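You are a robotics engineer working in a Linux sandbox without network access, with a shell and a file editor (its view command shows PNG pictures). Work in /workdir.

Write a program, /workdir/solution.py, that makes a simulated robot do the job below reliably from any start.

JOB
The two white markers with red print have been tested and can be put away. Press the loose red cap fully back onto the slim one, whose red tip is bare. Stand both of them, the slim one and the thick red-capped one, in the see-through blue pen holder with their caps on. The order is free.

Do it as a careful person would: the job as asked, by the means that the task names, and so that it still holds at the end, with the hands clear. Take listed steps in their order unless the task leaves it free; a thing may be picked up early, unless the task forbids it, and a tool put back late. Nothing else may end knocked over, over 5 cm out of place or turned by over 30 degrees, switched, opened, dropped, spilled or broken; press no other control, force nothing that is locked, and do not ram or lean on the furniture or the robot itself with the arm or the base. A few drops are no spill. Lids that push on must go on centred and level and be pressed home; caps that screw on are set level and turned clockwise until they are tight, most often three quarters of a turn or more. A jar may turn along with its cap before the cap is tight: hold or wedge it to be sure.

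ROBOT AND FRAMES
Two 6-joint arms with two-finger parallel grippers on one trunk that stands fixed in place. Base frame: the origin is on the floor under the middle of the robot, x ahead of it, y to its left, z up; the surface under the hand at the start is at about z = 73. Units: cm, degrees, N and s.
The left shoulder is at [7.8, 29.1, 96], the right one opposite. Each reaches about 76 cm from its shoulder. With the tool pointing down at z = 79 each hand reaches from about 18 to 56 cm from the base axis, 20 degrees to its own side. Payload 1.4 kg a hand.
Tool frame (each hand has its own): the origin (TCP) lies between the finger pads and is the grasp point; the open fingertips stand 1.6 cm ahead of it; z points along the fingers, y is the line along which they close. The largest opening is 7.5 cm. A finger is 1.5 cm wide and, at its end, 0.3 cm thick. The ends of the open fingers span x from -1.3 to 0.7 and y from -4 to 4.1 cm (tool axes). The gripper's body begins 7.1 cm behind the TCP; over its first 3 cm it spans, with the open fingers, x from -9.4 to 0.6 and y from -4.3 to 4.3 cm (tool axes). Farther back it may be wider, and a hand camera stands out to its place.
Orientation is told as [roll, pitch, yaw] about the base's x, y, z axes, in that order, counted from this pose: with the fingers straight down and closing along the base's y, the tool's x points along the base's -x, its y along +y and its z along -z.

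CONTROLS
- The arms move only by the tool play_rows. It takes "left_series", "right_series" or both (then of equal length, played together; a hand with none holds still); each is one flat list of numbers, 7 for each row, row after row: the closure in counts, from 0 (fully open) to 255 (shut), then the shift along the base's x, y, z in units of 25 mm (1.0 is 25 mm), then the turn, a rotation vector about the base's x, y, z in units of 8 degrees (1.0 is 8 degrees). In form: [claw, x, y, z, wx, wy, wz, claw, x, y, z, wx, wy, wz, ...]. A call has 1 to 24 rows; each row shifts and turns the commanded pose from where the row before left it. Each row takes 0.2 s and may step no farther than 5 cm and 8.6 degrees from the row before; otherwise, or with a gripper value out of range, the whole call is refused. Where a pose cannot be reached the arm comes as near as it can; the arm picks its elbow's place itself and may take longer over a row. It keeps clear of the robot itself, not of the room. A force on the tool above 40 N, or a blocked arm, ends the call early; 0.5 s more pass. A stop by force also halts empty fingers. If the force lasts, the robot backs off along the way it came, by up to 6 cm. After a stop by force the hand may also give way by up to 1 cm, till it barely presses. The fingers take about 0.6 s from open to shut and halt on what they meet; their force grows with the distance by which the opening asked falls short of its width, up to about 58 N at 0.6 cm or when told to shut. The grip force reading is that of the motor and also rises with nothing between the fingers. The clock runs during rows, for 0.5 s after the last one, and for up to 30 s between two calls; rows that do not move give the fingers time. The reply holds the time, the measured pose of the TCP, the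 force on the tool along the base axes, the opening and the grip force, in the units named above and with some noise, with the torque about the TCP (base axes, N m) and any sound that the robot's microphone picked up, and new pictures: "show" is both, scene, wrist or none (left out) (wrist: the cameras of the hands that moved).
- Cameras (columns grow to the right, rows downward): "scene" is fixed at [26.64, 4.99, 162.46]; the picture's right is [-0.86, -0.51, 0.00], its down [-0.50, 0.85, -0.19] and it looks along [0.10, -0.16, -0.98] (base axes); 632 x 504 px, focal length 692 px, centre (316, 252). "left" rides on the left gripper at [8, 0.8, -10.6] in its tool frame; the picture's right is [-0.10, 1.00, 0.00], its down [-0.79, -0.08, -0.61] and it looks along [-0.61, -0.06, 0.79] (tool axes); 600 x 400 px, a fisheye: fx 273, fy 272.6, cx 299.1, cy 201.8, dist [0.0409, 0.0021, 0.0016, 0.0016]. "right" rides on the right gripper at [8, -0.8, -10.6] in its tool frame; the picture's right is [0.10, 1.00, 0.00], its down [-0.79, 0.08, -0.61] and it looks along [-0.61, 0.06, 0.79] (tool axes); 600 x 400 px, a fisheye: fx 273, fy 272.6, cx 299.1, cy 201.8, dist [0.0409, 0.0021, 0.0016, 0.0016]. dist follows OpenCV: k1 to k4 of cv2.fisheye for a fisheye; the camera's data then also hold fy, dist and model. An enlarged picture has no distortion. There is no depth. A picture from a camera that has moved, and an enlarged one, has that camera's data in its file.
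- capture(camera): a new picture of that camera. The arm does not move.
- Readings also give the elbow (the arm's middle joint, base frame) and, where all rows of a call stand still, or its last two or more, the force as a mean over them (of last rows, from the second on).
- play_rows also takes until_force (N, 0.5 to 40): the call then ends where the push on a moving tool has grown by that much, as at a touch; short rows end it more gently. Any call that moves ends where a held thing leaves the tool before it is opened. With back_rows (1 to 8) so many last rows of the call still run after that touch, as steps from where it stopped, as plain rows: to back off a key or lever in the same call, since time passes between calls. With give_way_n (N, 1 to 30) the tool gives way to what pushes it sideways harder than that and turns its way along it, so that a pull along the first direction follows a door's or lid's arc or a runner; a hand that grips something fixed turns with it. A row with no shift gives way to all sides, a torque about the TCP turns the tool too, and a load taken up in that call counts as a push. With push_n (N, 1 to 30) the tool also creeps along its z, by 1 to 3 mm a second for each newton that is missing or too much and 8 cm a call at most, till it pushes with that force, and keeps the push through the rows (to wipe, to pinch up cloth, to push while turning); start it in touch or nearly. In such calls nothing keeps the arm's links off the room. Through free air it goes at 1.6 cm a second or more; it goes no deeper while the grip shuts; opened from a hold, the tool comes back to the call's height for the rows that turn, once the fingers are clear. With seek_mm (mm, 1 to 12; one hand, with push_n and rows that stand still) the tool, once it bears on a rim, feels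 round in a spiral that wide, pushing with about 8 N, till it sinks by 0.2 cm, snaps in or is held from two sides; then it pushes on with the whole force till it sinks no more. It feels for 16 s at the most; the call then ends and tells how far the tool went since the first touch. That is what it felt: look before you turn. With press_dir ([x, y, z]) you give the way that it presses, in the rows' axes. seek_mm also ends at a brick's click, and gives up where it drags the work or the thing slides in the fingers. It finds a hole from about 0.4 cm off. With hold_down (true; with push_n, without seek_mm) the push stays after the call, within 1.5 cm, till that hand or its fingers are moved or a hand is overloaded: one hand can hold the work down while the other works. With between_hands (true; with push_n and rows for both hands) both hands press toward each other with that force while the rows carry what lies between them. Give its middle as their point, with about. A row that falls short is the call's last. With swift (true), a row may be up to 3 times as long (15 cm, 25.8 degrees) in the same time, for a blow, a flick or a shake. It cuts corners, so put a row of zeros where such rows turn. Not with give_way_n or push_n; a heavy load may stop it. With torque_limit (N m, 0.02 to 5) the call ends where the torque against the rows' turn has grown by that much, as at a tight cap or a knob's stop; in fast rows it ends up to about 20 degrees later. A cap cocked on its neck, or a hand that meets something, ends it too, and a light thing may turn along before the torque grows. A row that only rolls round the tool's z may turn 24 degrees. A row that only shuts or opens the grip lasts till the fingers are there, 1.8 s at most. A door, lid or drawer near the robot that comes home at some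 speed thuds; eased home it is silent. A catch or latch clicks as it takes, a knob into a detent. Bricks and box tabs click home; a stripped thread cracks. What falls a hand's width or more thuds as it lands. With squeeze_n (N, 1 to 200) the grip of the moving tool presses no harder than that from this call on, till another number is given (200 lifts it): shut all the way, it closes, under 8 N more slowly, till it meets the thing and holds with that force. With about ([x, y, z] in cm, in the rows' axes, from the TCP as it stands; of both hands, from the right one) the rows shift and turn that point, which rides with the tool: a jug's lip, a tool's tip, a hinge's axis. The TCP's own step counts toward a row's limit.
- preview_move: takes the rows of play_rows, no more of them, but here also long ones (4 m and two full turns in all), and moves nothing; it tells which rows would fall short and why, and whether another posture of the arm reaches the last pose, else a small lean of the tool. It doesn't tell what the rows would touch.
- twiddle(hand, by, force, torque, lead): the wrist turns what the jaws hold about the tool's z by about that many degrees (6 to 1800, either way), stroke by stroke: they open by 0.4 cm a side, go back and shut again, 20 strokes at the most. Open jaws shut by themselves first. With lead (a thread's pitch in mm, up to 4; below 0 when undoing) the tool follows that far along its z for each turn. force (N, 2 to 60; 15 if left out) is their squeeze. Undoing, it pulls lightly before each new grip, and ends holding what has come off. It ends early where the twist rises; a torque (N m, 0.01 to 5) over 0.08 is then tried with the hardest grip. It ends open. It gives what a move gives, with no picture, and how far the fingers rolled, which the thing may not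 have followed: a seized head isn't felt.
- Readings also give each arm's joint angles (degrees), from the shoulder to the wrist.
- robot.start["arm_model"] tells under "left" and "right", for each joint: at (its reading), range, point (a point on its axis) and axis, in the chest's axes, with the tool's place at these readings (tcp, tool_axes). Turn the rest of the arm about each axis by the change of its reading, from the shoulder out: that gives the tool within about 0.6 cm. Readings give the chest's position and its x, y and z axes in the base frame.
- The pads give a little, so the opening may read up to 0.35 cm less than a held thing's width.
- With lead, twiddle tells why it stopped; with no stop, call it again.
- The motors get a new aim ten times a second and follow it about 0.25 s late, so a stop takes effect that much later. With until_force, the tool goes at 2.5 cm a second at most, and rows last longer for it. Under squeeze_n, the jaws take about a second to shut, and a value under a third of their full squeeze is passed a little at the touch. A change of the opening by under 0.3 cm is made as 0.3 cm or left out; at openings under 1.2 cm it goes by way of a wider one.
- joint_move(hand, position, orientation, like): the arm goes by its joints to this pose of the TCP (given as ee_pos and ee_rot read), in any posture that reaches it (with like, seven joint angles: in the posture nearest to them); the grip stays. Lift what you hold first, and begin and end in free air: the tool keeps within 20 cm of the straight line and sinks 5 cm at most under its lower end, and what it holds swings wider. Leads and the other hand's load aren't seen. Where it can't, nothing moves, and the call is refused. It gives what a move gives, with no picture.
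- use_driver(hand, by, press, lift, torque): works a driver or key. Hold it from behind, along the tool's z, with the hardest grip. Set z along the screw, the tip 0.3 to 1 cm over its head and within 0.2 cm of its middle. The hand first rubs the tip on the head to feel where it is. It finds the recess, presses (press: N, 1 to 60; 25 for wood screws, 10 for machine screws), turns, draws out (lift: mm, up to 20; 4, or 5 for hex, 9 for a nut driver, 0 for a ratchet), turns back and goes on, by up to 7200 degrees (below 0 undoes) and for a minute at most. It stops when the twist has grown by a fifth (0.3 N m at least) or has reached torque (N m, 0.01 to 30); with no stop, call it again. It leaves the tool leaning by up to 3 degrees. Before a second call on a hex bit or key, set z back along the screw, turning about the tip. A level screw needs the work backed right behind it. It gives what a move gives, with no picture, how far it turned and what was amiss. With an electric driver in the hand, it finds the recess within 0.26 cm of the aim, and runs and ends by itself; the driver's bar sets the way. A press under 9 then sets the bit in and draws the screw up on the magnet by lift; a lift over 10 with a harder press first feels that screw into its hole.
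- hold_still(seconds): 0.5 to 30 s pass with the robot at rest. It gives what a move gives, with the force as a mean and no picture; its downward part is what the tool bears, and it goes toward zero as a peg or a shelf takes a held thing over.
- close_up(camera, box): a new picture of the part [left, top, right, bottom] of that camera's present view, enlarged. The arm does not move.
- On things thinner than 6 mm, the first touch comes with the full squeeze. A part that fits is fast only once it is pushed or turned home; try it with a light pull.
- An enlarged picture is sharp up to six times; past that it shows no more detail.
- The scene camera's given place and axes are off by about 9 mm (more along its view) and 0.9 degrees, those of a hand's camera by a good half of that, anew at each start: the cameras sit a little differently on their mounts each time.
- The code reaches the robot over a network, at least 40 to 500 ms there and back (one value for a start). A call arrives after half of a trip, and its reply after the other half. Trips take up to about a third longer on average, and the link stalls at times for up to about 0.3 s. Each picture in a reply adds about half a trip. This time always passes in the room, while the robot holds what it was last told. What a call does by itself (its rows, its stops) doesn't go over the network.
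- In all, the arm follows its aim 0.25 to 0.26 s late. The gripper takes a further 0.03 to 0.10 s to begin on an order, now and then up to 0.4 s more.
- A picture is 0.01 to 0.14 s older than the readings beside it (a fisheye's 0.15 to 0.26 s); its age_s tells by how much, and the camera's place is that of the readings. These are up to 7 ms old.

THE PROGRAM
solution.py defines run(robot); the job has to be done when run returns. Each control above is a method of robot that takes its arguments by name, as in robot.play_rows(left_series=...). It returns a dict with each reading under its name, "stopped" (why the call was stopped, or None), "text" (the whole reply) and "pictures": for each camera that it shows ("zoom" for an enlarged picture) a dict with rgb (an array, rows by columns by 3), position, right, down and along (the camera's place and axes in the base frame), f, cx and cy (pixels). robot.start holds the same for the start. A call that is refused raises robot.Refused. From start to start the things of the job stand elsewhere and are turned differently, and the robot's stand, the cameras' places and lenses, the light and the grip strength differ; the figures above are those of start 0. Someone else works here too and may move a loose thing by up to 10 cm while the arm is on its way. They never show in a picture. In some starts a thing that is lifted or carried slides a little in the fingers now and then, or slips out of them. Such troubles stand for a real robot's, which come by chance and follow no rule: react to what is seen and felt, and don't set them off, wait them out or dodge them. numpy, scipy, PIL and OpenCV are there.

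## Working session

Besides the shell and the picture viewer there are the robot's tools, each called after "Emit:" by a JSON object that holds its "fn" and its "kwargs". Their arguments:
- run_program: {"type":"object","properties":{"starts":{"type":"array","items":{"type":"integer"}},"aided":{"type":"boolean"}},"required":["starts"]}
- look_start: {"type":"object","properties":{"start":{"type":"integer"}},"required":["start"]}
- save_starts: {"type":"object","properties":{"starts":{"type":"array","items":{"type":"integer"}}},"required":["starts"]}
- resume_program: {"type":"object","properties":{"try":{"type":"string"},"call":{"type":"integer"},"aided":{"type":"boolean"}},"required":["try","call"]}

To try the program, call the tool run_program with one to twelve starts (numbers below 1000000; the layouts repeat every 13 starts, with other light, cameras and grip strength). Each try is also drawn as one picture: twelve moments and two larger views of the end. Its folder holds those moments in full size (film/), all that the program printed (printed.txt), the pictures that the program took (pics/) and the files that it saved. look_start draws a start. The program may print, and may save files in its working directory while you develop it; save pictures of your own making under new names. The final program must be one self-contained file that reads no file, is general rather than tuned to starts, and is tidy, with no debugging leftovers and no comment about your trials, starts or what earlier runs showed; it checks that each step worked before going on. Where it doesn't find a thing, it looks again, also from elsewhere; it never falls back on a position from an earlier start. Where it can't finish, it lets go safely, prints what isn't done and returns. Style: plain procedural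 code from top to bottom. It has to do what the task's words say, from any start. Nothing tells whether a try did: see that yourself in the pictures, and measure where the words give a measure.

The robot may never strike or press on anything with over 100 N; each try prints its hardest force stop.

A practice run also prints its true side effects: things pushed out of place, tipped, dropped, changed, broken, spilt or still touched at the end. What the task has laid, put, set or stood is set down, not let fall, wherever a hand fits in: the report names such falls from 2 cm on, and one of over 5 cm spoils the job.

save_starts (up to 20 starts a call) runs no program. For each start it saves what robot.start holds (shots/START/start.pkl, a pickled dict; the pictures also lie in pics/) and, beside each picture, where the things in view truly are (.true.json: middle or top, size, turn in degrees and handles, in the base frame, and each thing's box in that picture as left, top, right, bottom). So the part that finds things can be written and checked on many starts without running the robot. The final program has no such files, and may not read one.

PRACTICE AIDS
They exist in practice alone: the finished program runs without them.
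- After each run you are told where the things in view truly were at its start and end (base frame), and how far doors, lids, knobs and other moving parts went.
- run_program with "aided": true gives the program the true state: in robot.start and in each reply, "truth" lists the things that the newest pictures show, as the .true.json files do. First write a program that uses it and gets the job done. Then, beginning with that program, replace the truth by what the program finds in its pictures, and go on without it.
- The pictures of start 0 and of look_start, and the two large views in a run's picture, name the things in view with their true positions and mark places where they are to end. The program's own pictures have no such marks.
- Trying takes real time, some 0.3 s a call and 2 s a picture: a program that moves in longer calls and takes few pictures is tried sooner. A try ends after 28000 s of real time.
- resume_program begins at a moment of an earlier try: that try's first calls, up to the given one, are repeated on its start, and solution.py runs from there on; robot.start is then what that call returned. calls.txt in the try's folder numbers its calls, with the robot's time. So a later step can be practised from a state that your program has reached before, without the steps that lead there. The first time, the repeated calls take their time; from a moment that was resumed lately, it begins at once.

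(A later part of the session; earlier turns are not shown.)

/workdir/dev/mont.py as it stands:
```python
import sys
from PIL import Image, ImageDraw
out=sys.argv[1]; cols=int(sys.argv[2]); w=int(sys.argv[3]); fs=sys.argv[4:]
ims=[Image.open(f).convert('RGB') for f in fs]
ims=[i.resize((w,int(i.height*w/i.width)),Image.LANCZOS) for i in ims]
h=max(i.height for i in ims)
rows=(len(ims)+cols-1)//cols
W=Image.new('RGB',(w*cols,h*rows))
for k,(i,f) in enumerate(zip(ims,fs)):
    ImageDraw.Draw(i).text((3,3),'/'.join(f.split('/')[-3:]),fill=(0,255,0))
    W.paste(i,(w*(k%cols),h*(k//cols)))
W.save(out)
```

View /workdir/dev/a.png

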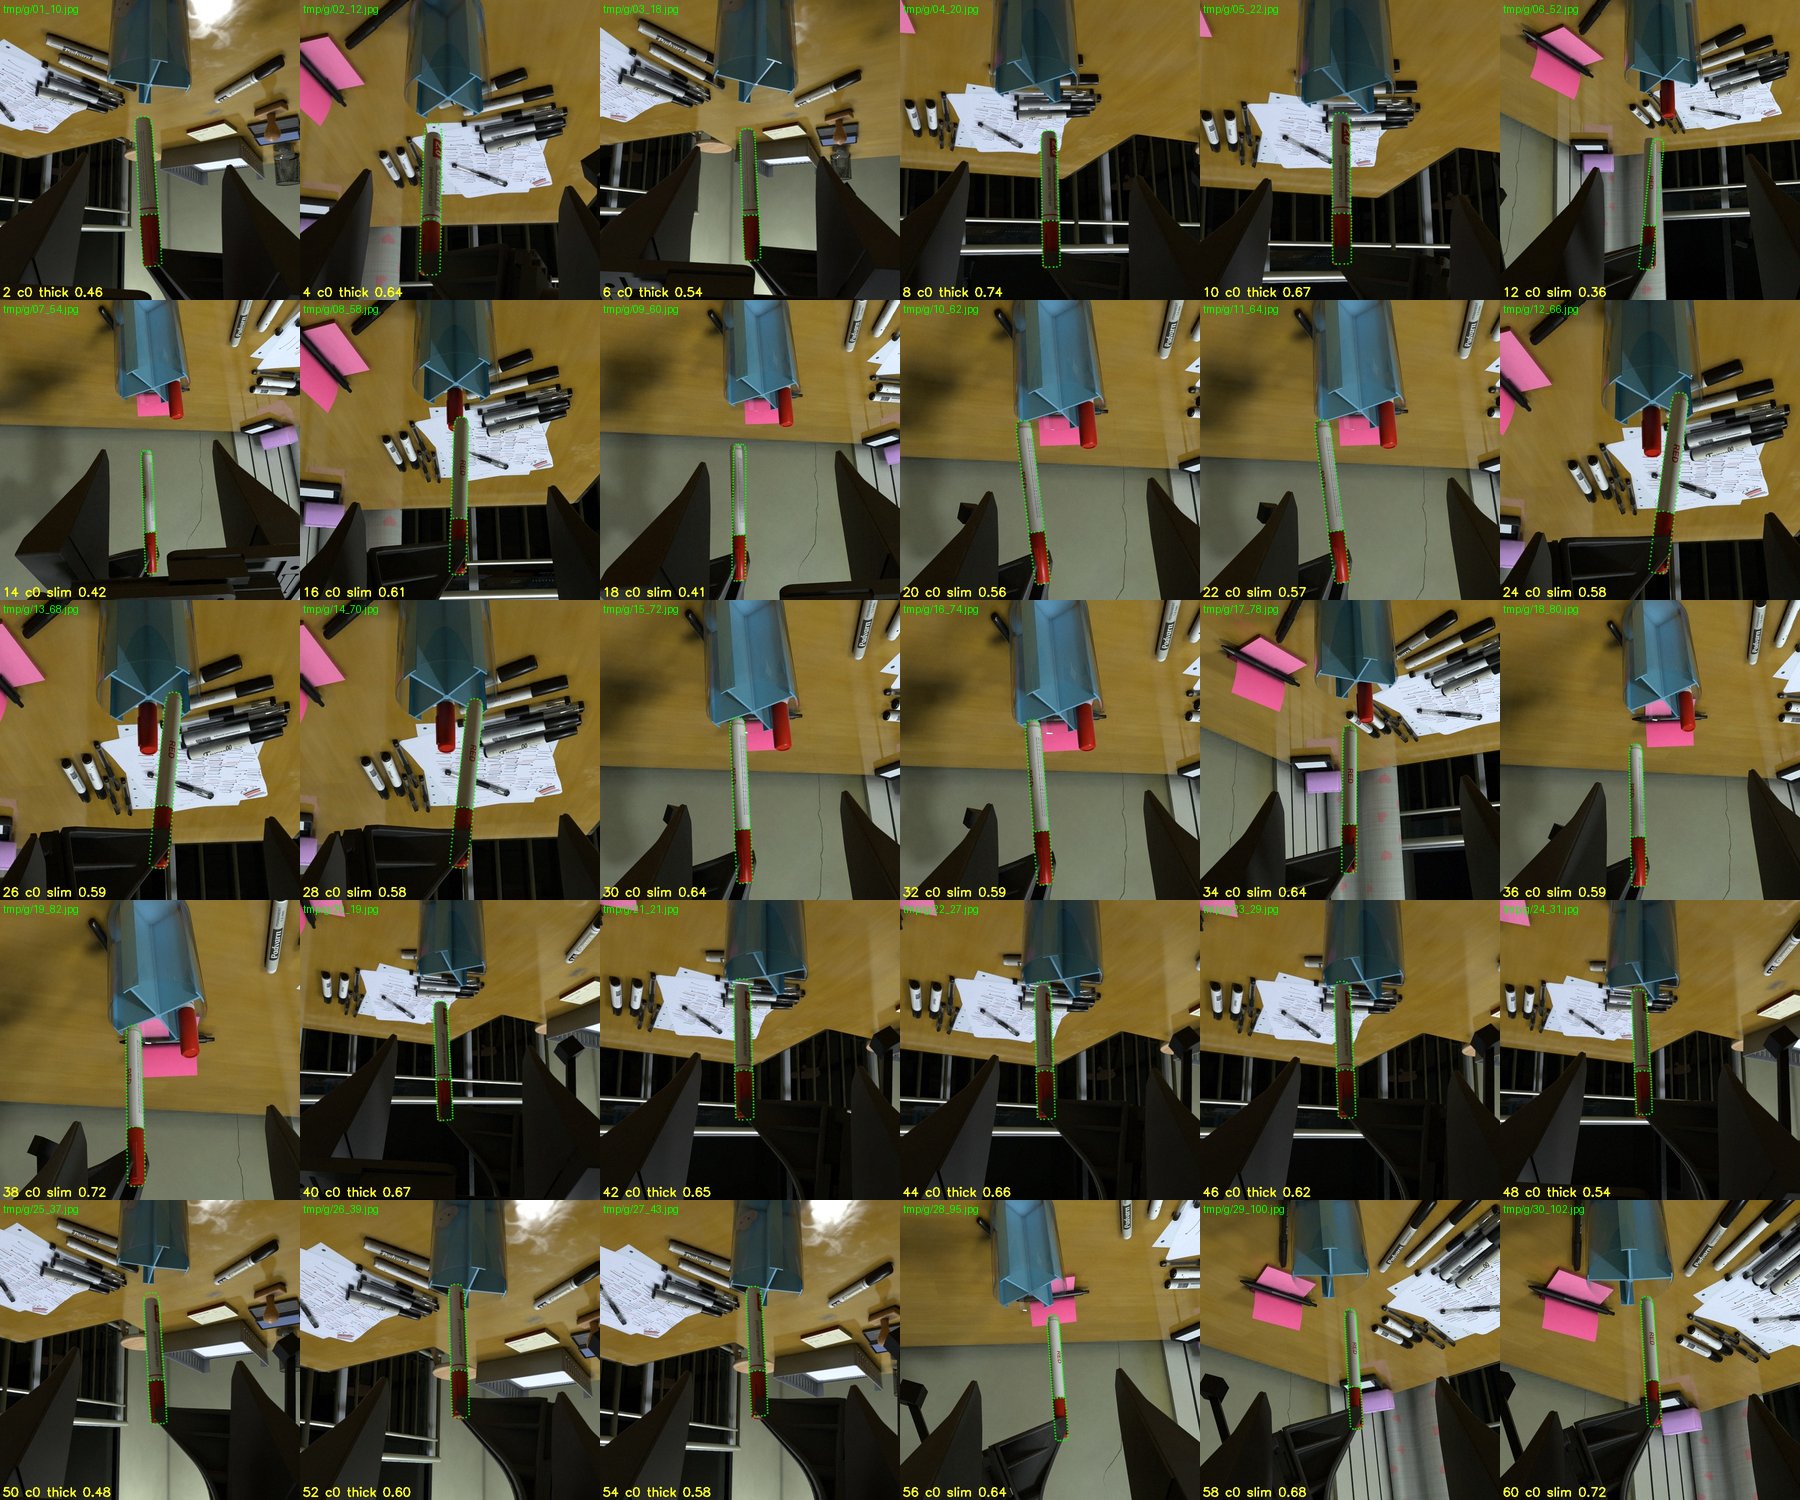

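```bash
cd /workdir && grep "steer\|touch\|stand\|slid\|rim\|floor\|set down" runs/015_start100/printed.txt | head -90 | cut -c1-170; grep "grip \|touch" runs/010*/printed.txt | cut -c1-240; python3 dev/mont.py dev/a.png 3 620 runs/015_start100/fit_00[678]* runs/015_start100/fit_0{29,32,49}*
```

```text
[12|10]       steer l by [ 0.13 -0.62 -5.48] off [ 0.08 -0.41  0.01] 0.9 lag [-0.07  0.07 -0.49] w [0.1 0.7 0.3 0.5 0.3 0.7] Fz 0.5
[14|12]       steer l by [ 0.12  0.12 -1.37] off [-0.22  0.1  -0.15] 0.8 lag [ 0.03  0.19 -0.3 ] w [0.2 0.1 0.  0.  0.3 0.7] Fz 0.9
[14|13]       steer l by [ 0.22 -0.1   0.15] off [-0.04  0.01 -0.21] 0.4 lag [0.11 0.15 0.01] w [0.2 0.  0.  0.7 0.3 0.7] Fz -0.9
[15|14]       steer l by [ 0.04 -0.01 -0.4 ] off [-0.07  0.12  0.02] 0.4 lag [ 0.18 -0.   -0.02] w [0.2 0.  0.  0.3 0.3 0.3] Fz 1.7
[16|15]       steer l by [ 0.07 -0.12 -0.4 ] off [ 0.13 -0.15  0.33] 0.6 lag [ 0.03  0.15 -0.36] w [0.2 0.6 0.4 0.  0.3 0.4] Fz 1.3
[17|16]       steer l by [-0.13  0.15 -0.4 ] off [ 0.13 -0.19  0.36] 0.5 lag [-0.1   0.35 -0.72] w [0.3 1.  0.3 0.  0.4 0.5] Fz 0.2
[17|16]    touch 0.8
[21|19]       steer l by [0.  0.  4.5] off [-0.21  0.2  -1.02] 0.7 lag [ 0.29 -0.12  1.03] w [0.2 0.5 1.4 1.5 0.3 0.3] Fz -2.0
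[35|28]       steer l by [0. 0. 0.] off [ 0.02  0.02 -0.03] 0.0 lag [ 0.11  0.14 -0.45] w [0.2 0.5 1.4 1.5 0.3 0.3] Fz 0.7
[55|41]       steer l by [ 1.5  -1.55  0.03] off [-0.06 -0.01 -0.26] 0.8 lag [-0.01 -0.35 -0.25] w [0.2 0.4 1.  0.4 0.1 0.9] Fz -0.7
[56|42]       steer l by [ 0.06  0.01 -2.49] off [-0.15 -0.03 -0.18] 0.6 lag [-0.11 -0.15 -0.71] w [0.2 0.5 1.  1.1 0.1 1. ] Fz 2.9
[58|44]       steer l by [ 0.25  0.   -0.5 ] off [-0.12 -0.03 -0.07] 0.2 lag [ 0.04 -0.05 -0.64] w [0.3 0.6 0.8 1.2 0.2 0.9] Fz 1.2
[59|45]       steer l by [ 0.12  0.03 -0.5 ] off [ 0.08  0.1  -0.06] 0.6 lag [ 0.   -0.1  -0.58] w [0.2 0.4 0.5 0.3 0.  0.6] Fz 0.4
[60|46]       steer l by [-0.08 -0.1  -0.5 ] off [-0.07 -0.15  0.15] 0.2 lag [-0.06 -0.12 -0.73] w [0.  0.5 0.7 0.  0.  0.5] Fz 1.3
[61|47]       steer l by [ 0.07  0.15 -0.5 ] off [ 0.07 -0.05 -0.14] 0.2 lag [-0.09 -0.01 -0.59] w [0.  0.2 1.1 0.3 0.1 0.5] Fz 3.3
[62|48]       steer l by [-0.07  0.05 -0.5 ] off [-0.1  -0.13  0.1 ] 0.4 lag [-0.03  0.1  -0.68] w [0.  0.3 0.9 0.  0.2 0.3] Fz 0.2
[63|49]       steer l by [ 0.1   0.13 -0.5 ] off [ 0.    0.1  -0.02] 0.2 lag [-0.02  0.02 -0.66] w [0.  0.4 0.9 0.3 0.  0.2] Fz 1.0
[63|49]    rim -1.9
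[64|50]       steer l by [-0.  -0.1 -2.1] off [-0.02  0.01 -0.08] 0.4 lag [-0.04  0.02 -0.58] w [0.  0.4 0.9 0.6 0.  0.2] Fz 1.4
[66|51]       steer l by [ 0.02 -0.01 -2.42] off [-0.14  0.03 -0.05] 0.3 lag [ 0.06  0.01 -0.52] w [0.  0.5 0.3 0.  0.  0. ] Fz 2.4
[67|52]       steer l by [ 0.14 -0.03 -2.45] off [-0.16 -0.02 -0.29] 0.5 lag [ 0.34 -0.02  0.  ] w [0.  0.3 0.5 0.  0.1 0.2] Fz 2.0
[68|53]       steer l by [ 0.16  0.02 -0.4 ] off [-0.09 -0.   -0.07] 0.4 lag [ 0.43 -0.01  0.07] w [0.1 0.5 0.6 0.5 0.  0.3] Fz 4.0
[69|54]       steer l by [ 0.09  0.   -0.4 ] off [ 0.05  0.01 -0.03] 0.3 lag [ 0.37 -0.01  0.1 ] w [0.2 0.4 0.6 0.3 0.3 0.3] Fz -0.2
[69|55]       steer l by [-0.05 -0.01 -0.4 ] off [ 0.07 -0.04  0.17] 0.5 lag [ 0.3   0.03 -0.08] w [0.2 0.4 0.5 0.  0.1 0.3] Fz 2.5
[70|56]       steer l by [-0.07  0.04 -0.4 ] off [ 0.11 -0.01  0.34] 0.5 lag [-0.01  0.15 -0.75] w [0.2 0.5 0.6 0.  0.1 0.2] Fz 2.0
[71|57]       steer l by [-0.11  0.01 -0.4 ] off [ 0.11 -0.02  0.38] 0.6 lag [-0.12  0.19 -1.13] w [0.2 0.7 0.6 0.  0.  0.2] Fz 3.5
[71|57]    floor 0.0
[76|60]       steer l by [-3.14  3.81  1.81] off [ 0.04 -0.11 -0.76] 0.9 lag [0.13 0.18 0.85] w [0.3 1.5 1.2 0.5 0.5 0.5] Fz -2.8
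[90|70]       steer l by [-0.3  -1.17 -4.67] off [ 0.1   0.06 -0.16] 0.3 lag [ 0.11 -0.09 -0.28] w [0.2 1.1 1.  0.6 0.6 0.1] Fz 0.7
[91|72]       steer l by [ 0.2  -0.14 -1.35] off [ 0.13  0.09 -0.02] 0.3 lag [-0.03 -0.14 -0.3 ] w [0.3 1.1 0.9 0.7 0.4 0.5] Fz 1.1
[93|73]       steer l by [-0.13 -0.09 -1.48] off [-0.13 -0.03 -0.06] 0.3 lag [-0.4   0.22 -0.55] w [0.2 1.  0.8 0.7 0.3 0.6] Fz 1.4
[98|76]       steer l by [0.  0.  4.5] off [-0.21  0.24 -0.16] 0.8 lag [ 0.21 -0.38  0.64] w [0.3 1.2 0.9 0.2 0.3 0.7] Fz -2.3
[108|81]       steer r by [ 0.29 -0.75 -5.38] off [-0.19  0.02  0.05] 0.4 lag [-0.02 -0.28 -0.68] w [0.4 1.4 0.3 0.6 0.8 0. ] Fz 3.0
[110|83]       steer r by [ 0.29 -0.06 -1.65] off [ 0.02  0.14 -0.08] 0.4 lag [-0.16 -0.22 -0.59] w [0.5 1.2 0.3 0.4 0.6 0.3] Fz 1.8
[110|84]       steer r by [-0.02 -0.14 -0.4 ] off [ 0.04 -0.26 -0.02] 0.4 lag [-0.14 -0.13 -0.59] w [0.3 1.3 0.3 0.5 0.3 0.4] Fz 1.7
[112|85]       steer r by [-0.04  0.26 -0.4 ] off [-0.06 -0.04  0.32] 0.3 lag [-0.2   0.18 -0.9 ] w [0.2 1.7 0.4 1.2 0.6 0.4] Fz 3.3
[112|86]       steer r by [ 0.06  0.04 -0.4 ] off [-0.04 -0.07  0.37] 0.2 lag [-0.11  0.12 -1.27] w [0.2 2.2 0.5 2.  0.8 0.4] Fz 5.9
[112|86]    touch 0.89
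[116|89]       steer r by [0.  0.  4.5] off [-0.34 -0.12 -0.41] 0.8 lag [0.54 0.28 0.83] w [0.3 1.7 0.6 0.4 0.3 0.4] Fz -2.2
[125|94]       steer r by [-0.11  0.07 -1.45] off [-0.1  -0.    0.07] 0.3 lag [-0.21  0.04 -0.3 ] w [0.2 1.9 0.  0.  0.1 0.1] Fz 0.9
[126|95]       steer r by [ 0.1  0.  -0.4] off [-0.25 -0.11 -0.25] 0.7 lag [ 0.17  0.07 -0.08] w [0.2 1.6 0.5 0.3 0.3 0.2] Fz 2.9
[127|96]       steer r by [ 0.25  0.11 -0.4 ] off [ 0.1  -0.04  0.18] 0.2 lag [ 0.11  0.13 -0.27] w [0.1 1.8 0.4 0.8 0.4 0.1] Fz 2.1
[128|97]       steer r by [-0.1   0.04 -0.4 ] off [ 0.12  0.01 -0.04] 0.4 lag [-0.06  0.16 -0.23] w [0.2 1.5 0.  0.9 0.6 0. ] Fz 4.0
[129|98]       steer r by [-0.12 -0.01 -0.4 ] off [0.06 0.07 0.11] 0.4 lag [-0.12  0.09 -0.34] w [0.1 1.4 0.  1.6 0.7 0. ] Fz 2.4
[130|99]       steer r by [-0.06 -0.07 -0.4 ] off [0.03 0.05 0.01] 0.4 lag [-0.16  0.05 -0.35] w [0.1 1.5 0.  0.3 0.9 0. ] Fz 3.4
[130|100]       steer r by [-0.03 -0.05 -0.4 ] off [0.03 0.06 0.37] 0.6 lag [-0.24 -0.04 -0.72] w [0.1 1.8 0.  0.  0.  0. ] Fz 3.3
[131|101]       steer r by [-0.03 -0.06 -0.4 ] off [0.04 0.1  0.38] 0.9 lag [-0.28 -0.14 -1.09] w [0.1 2.  0.  0.1 0.  0. ] Fz 5.1
[131|101] stand -0.47
[137|105]       steer l by [-0.71  0.53 -1.25] off [-0.13  0.06  0.02] 0.1 lag [-0.2  -0.2   0.13] w [0.1 1.  0.7 0.4 0.3 0.7] Fz -0.5
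[140|108]       steer l by [ 0.69  0.09 -0.71] off [-0.19 -0.08 -0.08] 0.2 lag [ 0.1  -0.15 -0.04] w [0.5 1.2 1.1 0.9 0.4 1. ] Fz -1.5
[140|109]       steer l by [0.19 0.08 0.08] off [-0.06 -0.07 -0.04] 0.2 lag [ 0.16 -0.08 -0.  ] w [0.7 1.1 1.2 1.  0.5 1.1] Fz -0.6
[143|112]       steer l by [ 0.2   0.18 -0.4 ] off [ 0.07  0.05 -0.02] 0.2 lag [-0.05  0.03 -0.47] w [0.5 1.2 1.  1.  0.4 0.8] Fz 1.4
[144|113]       steer l by [-0.07 -0.05 -0.4 ] off [-0.1  -0.04  0.02] 0.2 lag [-0.13  0.03 -0.5 ] w [0.4 1.3 0.9 0.8 0.6 0.6] Fz 1.7
[145|114]       steer l by [ 0.1   0.05 -0.4 ] off [ 0.11 -0.01 -0.08] 0.3 lag [-0.04  0.15 -0.43] w [0.2 0.9 1.3 1.  0.7 0.6] Fz 1.7
[146|115]       steer l by [-0.12  0.02 -0.4 ] off [-0.11  0.04  0.06] 0.3 lag [ 0.07 -0.05  0.02] w [0.1 0.9 1.3 1.4 0.7 0.6] Fz 1.0
[147|116]       steer l by [ 0.11 -0.03 -0.4 ] off [ 0.08 -0.03 -0.04] 0.1 lag [-0.07  0.1  -0.42] w [0.  0.8 1.4 1.2 0.7 0.5] Fz 1.7
[148|117]       steer l by [-0.08  0.03 -0.4 ] off [-0.14 -0.03 -0.12] 0.3 lag [-0.09  0.04 -0.27] w [0.  0.9 0.8 0.7 0.4 0.4] Fz 1.1
[149|118]       steer l by [ 0.13  0.04 -0.4 ] off [-0.01 -0.09  0.13] 0.3 lag [ 0.02  0.19 -0.42] w [0.1 1.1 0.9 0.7 0.5 0.2] Fz 0.7
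[150|119]       steer l by [ 0.01  0.1  -0.4 ] off [ 0.05 -0.08  0.1 ] 0.1 lag [-0.04  0.29 -0.51] w [0.1 0.9 1.4 1.1 0.5 0.3] Fz 2.8
[150|120]       steer l by [-0.05  0.08 -0.4 ] off [ 0.04 -0.07 -0.  ] 0.4 lag [-0.09  0.37 -0.51] w [0.1 1.  1.3 0.7 0.6 0. ] Fz 2.0
[151|121]       steer l by [-0.04  0.08 -0.4 ] off [ 0.04 -0.11 -0.03] 0.5 lag [-0.14  0.48 -0.47] w [0.1 1.2 0.9 0.1 0.7 0.1] Fz 1.5
[152|122]       steer l by [-0.05  0.12 -0.4 ] off [ 0.02 -0.07  0.24] 0.6 lag [-0.16  0.56 -0.71] w [0.1 1.6 0.9 0.1 0.9 0. ] Fz 2.4
[153|123]       steer l by [-0.02  0.07 -0.4 ] off [ 0.05 -0.11  0.38] 0.5 lag [-0.21  0.67 -1.08] w [0.1 2.2 1.1 0.4 1.  0.1] Fz 4.9
[154|124]       steer l by [-0.05  0.11 -0.4 ] off [ 0.06 -0.11  0.38] 0.5 lag [-0.28  0.79 -1.45] w [0.1 2.7 1.3 0.7 1.2 0.1] Fz 6.1
[154|124]    slid 0.16
[162|131]       steer l by [0.  0.  5.5] off [0.08 0.01 0.09] 0.3 lag [ 0.14 -0.08  0.49] w [0.  1.5 0.4 0.  0.7 0. ] Fz -2.1
[173|134]       steer r by [-0.12 -0.03 -2.53] off [0.01 0.02 0.1 ] 0.2 lag [-0.11 -0.11 -0.41] w [0.1 1.7 0.4 0.4 0.7 0.2] Fz 1.6
[174|135]       steer r by [-0.01 -0.02 -0.4 ] off [-0.11  0.06 -0.17] 0.2 lag [-0.07 -0.07 -0.27] w [0.3 1.7 0.  0.  0.6 0.2] Fz 0.9
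[175|136]       steer r by [ 0.11 -0.06 -0.4 ] off [ 0.03 -0.01  0.13] 0.2 lag [ 0.01 -0.2  -0.36] w [0.3 1.9 0.1 0.  0.5 0.2] Fz 1.6
[176|137]       steer r by [-0.03  0.01 -0.4 ] off [-0.16 -0.11 -0.08] 0.5 lag [ 0.09  0.03 -0.31] w [0.3 1.8 0.1 0.4 0.7 0.2] Fz 1.7
[176|138]       steer r by [ 0.16  0.11 -0.4 ] off [-0.05 -0.05 -0.06] 0.3 lag [ 0.05  0.02 -0.29] w [0.4 1.6 0.3 0.6 0.7 0.3] Fz 2.3
[177|139]       steer r by [ 0.05  0.05 -0.4 ] off [0.06 0.06 0.32] 0.2 lag [-0.01 -0.04 -0.61] w [0.4 2.1 0.4 1.  0.6 0.3] Fz 3.9
[178|140]       steer r by [-0.06 -0.06 -0.4 ] off [0.11 0.05 0.36] 0.3 lag [-0.02 -0.25 -0.94] w [0.4 2.7 0.4 1.3 0.6 0.1] Fz 5.7
[179|141]       steer r by [-0.11 -0.05 -0.4 ] off [0.09 0.12 0.38] 0.3 lag [-0.11 -0.37 -1.32] w [0.  3.3 0.5 1.7 0.6 0.2] Fz 9.4
[179|141]    set down -0.02
[183|144]       steer r by [0. 0. 5.] off [0.07 0.02 0.28] 0.4 lag [0.36 0.22 0.48] w [0.4 1.1 0.3 0.5 0.7 0.3] Fz -2.2
[194|151]       steer r by [ 0.8  -1.75 -4.59] off [-0.03 -0.09 -0.11] 0.5 lag [ 0.11 -0.34 -0.26] w [0.4 1.1 0.  0.1 0.4 0. ] Fz 1.7
[196|153]       steer r by [ 0.08  0.17 -1.57] off [-0.24 -0.35 -0.05] 1.3 lag [ 0.27  0.07 -0.27] w [0.4 1.  0.3 0.8 0.4 0.6] Fz 1.5
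[196|154]       steer r by [0.24 0.35 0.05] off [ 0.    0.17 -0.11] 0.3 lag [ 0.12  0.1  -0.17] w [0.2 0.8 0.2 0.5 0.4 0.8] Fz 2.7
[197|155]       steer r by [-0.   -0.17 -0.4 ] off [0.22 0.17 0.19] 0.6 lag [-0.08 -0.28 -0.4 ] w [0.2 1.1 0.3 0.3 0.4 0.8] Fz 1.8
[198|156]       steer r by [-0.22 -0.17 -0.4 ] off [-0.08 -0.15 -0.11] 0.4 lag [-0.07 -0.05 -0.29] w [0.2 0.9 0.3 0.4 0.4 0.6] Fz 2.1
[199|157]       steer r by [ 0.08  0.15 -0.4 ] off [ 0.   -0.03  0.35] 0.2 lag [-0.03  0.   -0.64] w [0.3 1.4 0.4 1.1 0.4 0.4] Fz 4.9
[200|158]       steer r by [-0.    0.03 -0.4 ] off [-0.01  0.01  0.39] 0.2 lag [-0.06 -0.02 -1.03] w [0.3 2.  0.4 1.8 0.4 0.6] Fz 6.3
[200|158]    touch 0.61
[204|161]       steer r by [0.  0.  4.5] off [-0.16 -0.24 -0.2 ] 0.8 lag [0.35 0.41 0.57] w [0.3 1.3 0.4 0.1 0.4 0.2] Fz -2.7
[219|170]       steer r by [0. 0. 0.] off [ 0.   -0.01 -0.02] 0.1 lag [ 0.12  0.11 -0.51] w [0.3 1.3 0.4 0.4 0.2 0.2] Fz 1.4
[241|181]       steer r by [ 1.06  0.39 -0.25] off [0.03 0.16 0.15] 0.5 lag [0.29 0.01 0.14] w [0.5 1.1 0.  1.4 0.1 0.9] Fz -0.3
[243|182]       steer r by [-0.03 -0.16 -3.43] off [0.24 0.11 0.76] 1.3 lag [ 0.07 -0.12 -0.64] w [0.5 1.3 0.9 1.5 0.  1.1] Fz 1.8
[244|183]       steer r by [-0.24 -0.11 -0.76] off [-0.19 -0.09 -0.43] 0.6 lag [ 0.25 -0.03 -0.2 ] w [0.4 1.2 0.4 1.4 0.2 1. ] Fz -0.6
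[250|188]       steer r by [0.47 0.46 0.15] off [-0.24 -0.12 -0.53] 0.9 lag [0.27 0.36 1.26] w [0.5 1.3 0.8 0.8 0.4 0.8] Fz -2.6
[30|25]    touch -0.57
[34|29]    grip left {name: thick, foot: ([12.03,  0.  ,  2.73]), axis: ([-0.99,  0.  , -0.14]), score: 1.0} -> {name: thick, foot: ([12.17,  0.25,  3.08]), axis: ([-0.98,  0.02, -0.18]), score: 0.85} gap 1.65
[43|32]    grip left {name: thick, foot: ([12.17,  0.25,  3.08]), axis: ([-0.98,  0.02, -0.18]), score: 0.85} -> {name: thick, foot: ([12.14,  0.33,  3.13]), axis: ([-0.98,  0.01, -0.19]), score: 0.74} gap 1.65
[99|73]    grip left {name: cap, foot: ([0.67, 0.  , 3.41]), axis: ([-0.37,  0.  , -0.93]), score: 1.0} -> {name: cap, foot: ([0.72, 0.55, 3.3 ]), axis: ([-0.39,  0.  , -0.92]), score: 0.73} gap 1.39
[117|84]    touch 0.03
[121|88]    grip right {name: bare, foot: ([-7.35,  0.  ,  3.57]), axis: ([ 0.94,  0.  , -0.34]), score: 1.0} -> {name: bare, foot: ([-7.24,  0.11,  3.53]), axis: ([ 0.94, -0.01, -0.34]), score: 0.61} gap 1.12
[129|91]    grip right {name: bare, foot: ([-7.24,  0.11,  3.53]), axis: ([ 0.94, -0.01, -0.34]), score: 0.61} -> {name: bare, foot: ([-6.67,  0.03,  4.12]), axis: ([ 0.91, -0.01, -0.42]), score: 0.55} gap 1.12
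[141|99]    grip left {name: cap, foot: ([0.72, 0.55, 3.3 ]), axis: ([-0.39,  0.  , -0.92]), score: 0.73} -> {name: cap, foot: ([0.72, 0.57, 3.33]), axis: ([-0.39,  0.01, -0.92]), score: 0.80} gap 1.39
[160|108]    grip right {name: bare, foot: ([-6.67,  0.03,  4.12]), axis: ([ 0.91, -0.01, -0.42]), score: 0.55} -> {name: bare, foot: ([-7.16, -0.02,  3.75]), axis: ([ 0.94, -0.  , -0.35]), score: 0.56} gap 1.12
[171|116]    grip left {name: cap, foot: ([0.72, 0.57, 3.33]), axis: ([-0.39,  0.01, -0.92]), score: 0.80} -> {name: cap, foot: ([0.7 , 0.57, 3.3 ]), axis: ([-0.38,  0.01, -0.92]), score: 0.79} gap 1.39
[190|125]    grip right {name: bare, foot: ([-7.16, -0.02,  3.75]), axis: ([ 0.94, -0.  , -0.35]), score: 0.56} -> {name: bare, foot: ([-7.25, -0.03,  3.75]), axis: ([ 0.94, -0.  , -0.34]), score: 0.53} gap 1.12
[202|133]    grip left {name: cap, foot: ([0.7 , 0.57, 3.3 ]), axis: ([-0.38,  0.01, -0.92]), score: 0.79} -> {name: cap, foot: ([0.72, 0.58, 3.34]), axis: ([-0.38,  0.01, -0.93]), score: 0.80} gap 1.39
[289|197]    touch -0.28
[294|201]    grip right {name: slim, foot: ([11.43,  0.  ,  4.36]), axis: ([-0.96,  0.  , -0.28]), score: 1.0} -> {name: slim, foot: ([11.53, -0.17,  4.65]), axis: ([-0.95,  0.01, -0.31]), score: 0.75} gap 1.37
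[302|204]    grip right {name: slim, foot: ([11.53, -0.17,  4.65]), axis: ([-0.95,  0.01, -0.31]), score: 0.75} -> {name: slim, foot: ([11.54, -0.12,  4.71]), axis: ([-0.95,  0.01, -0.31]), score: 0.72} gap 1.37
```

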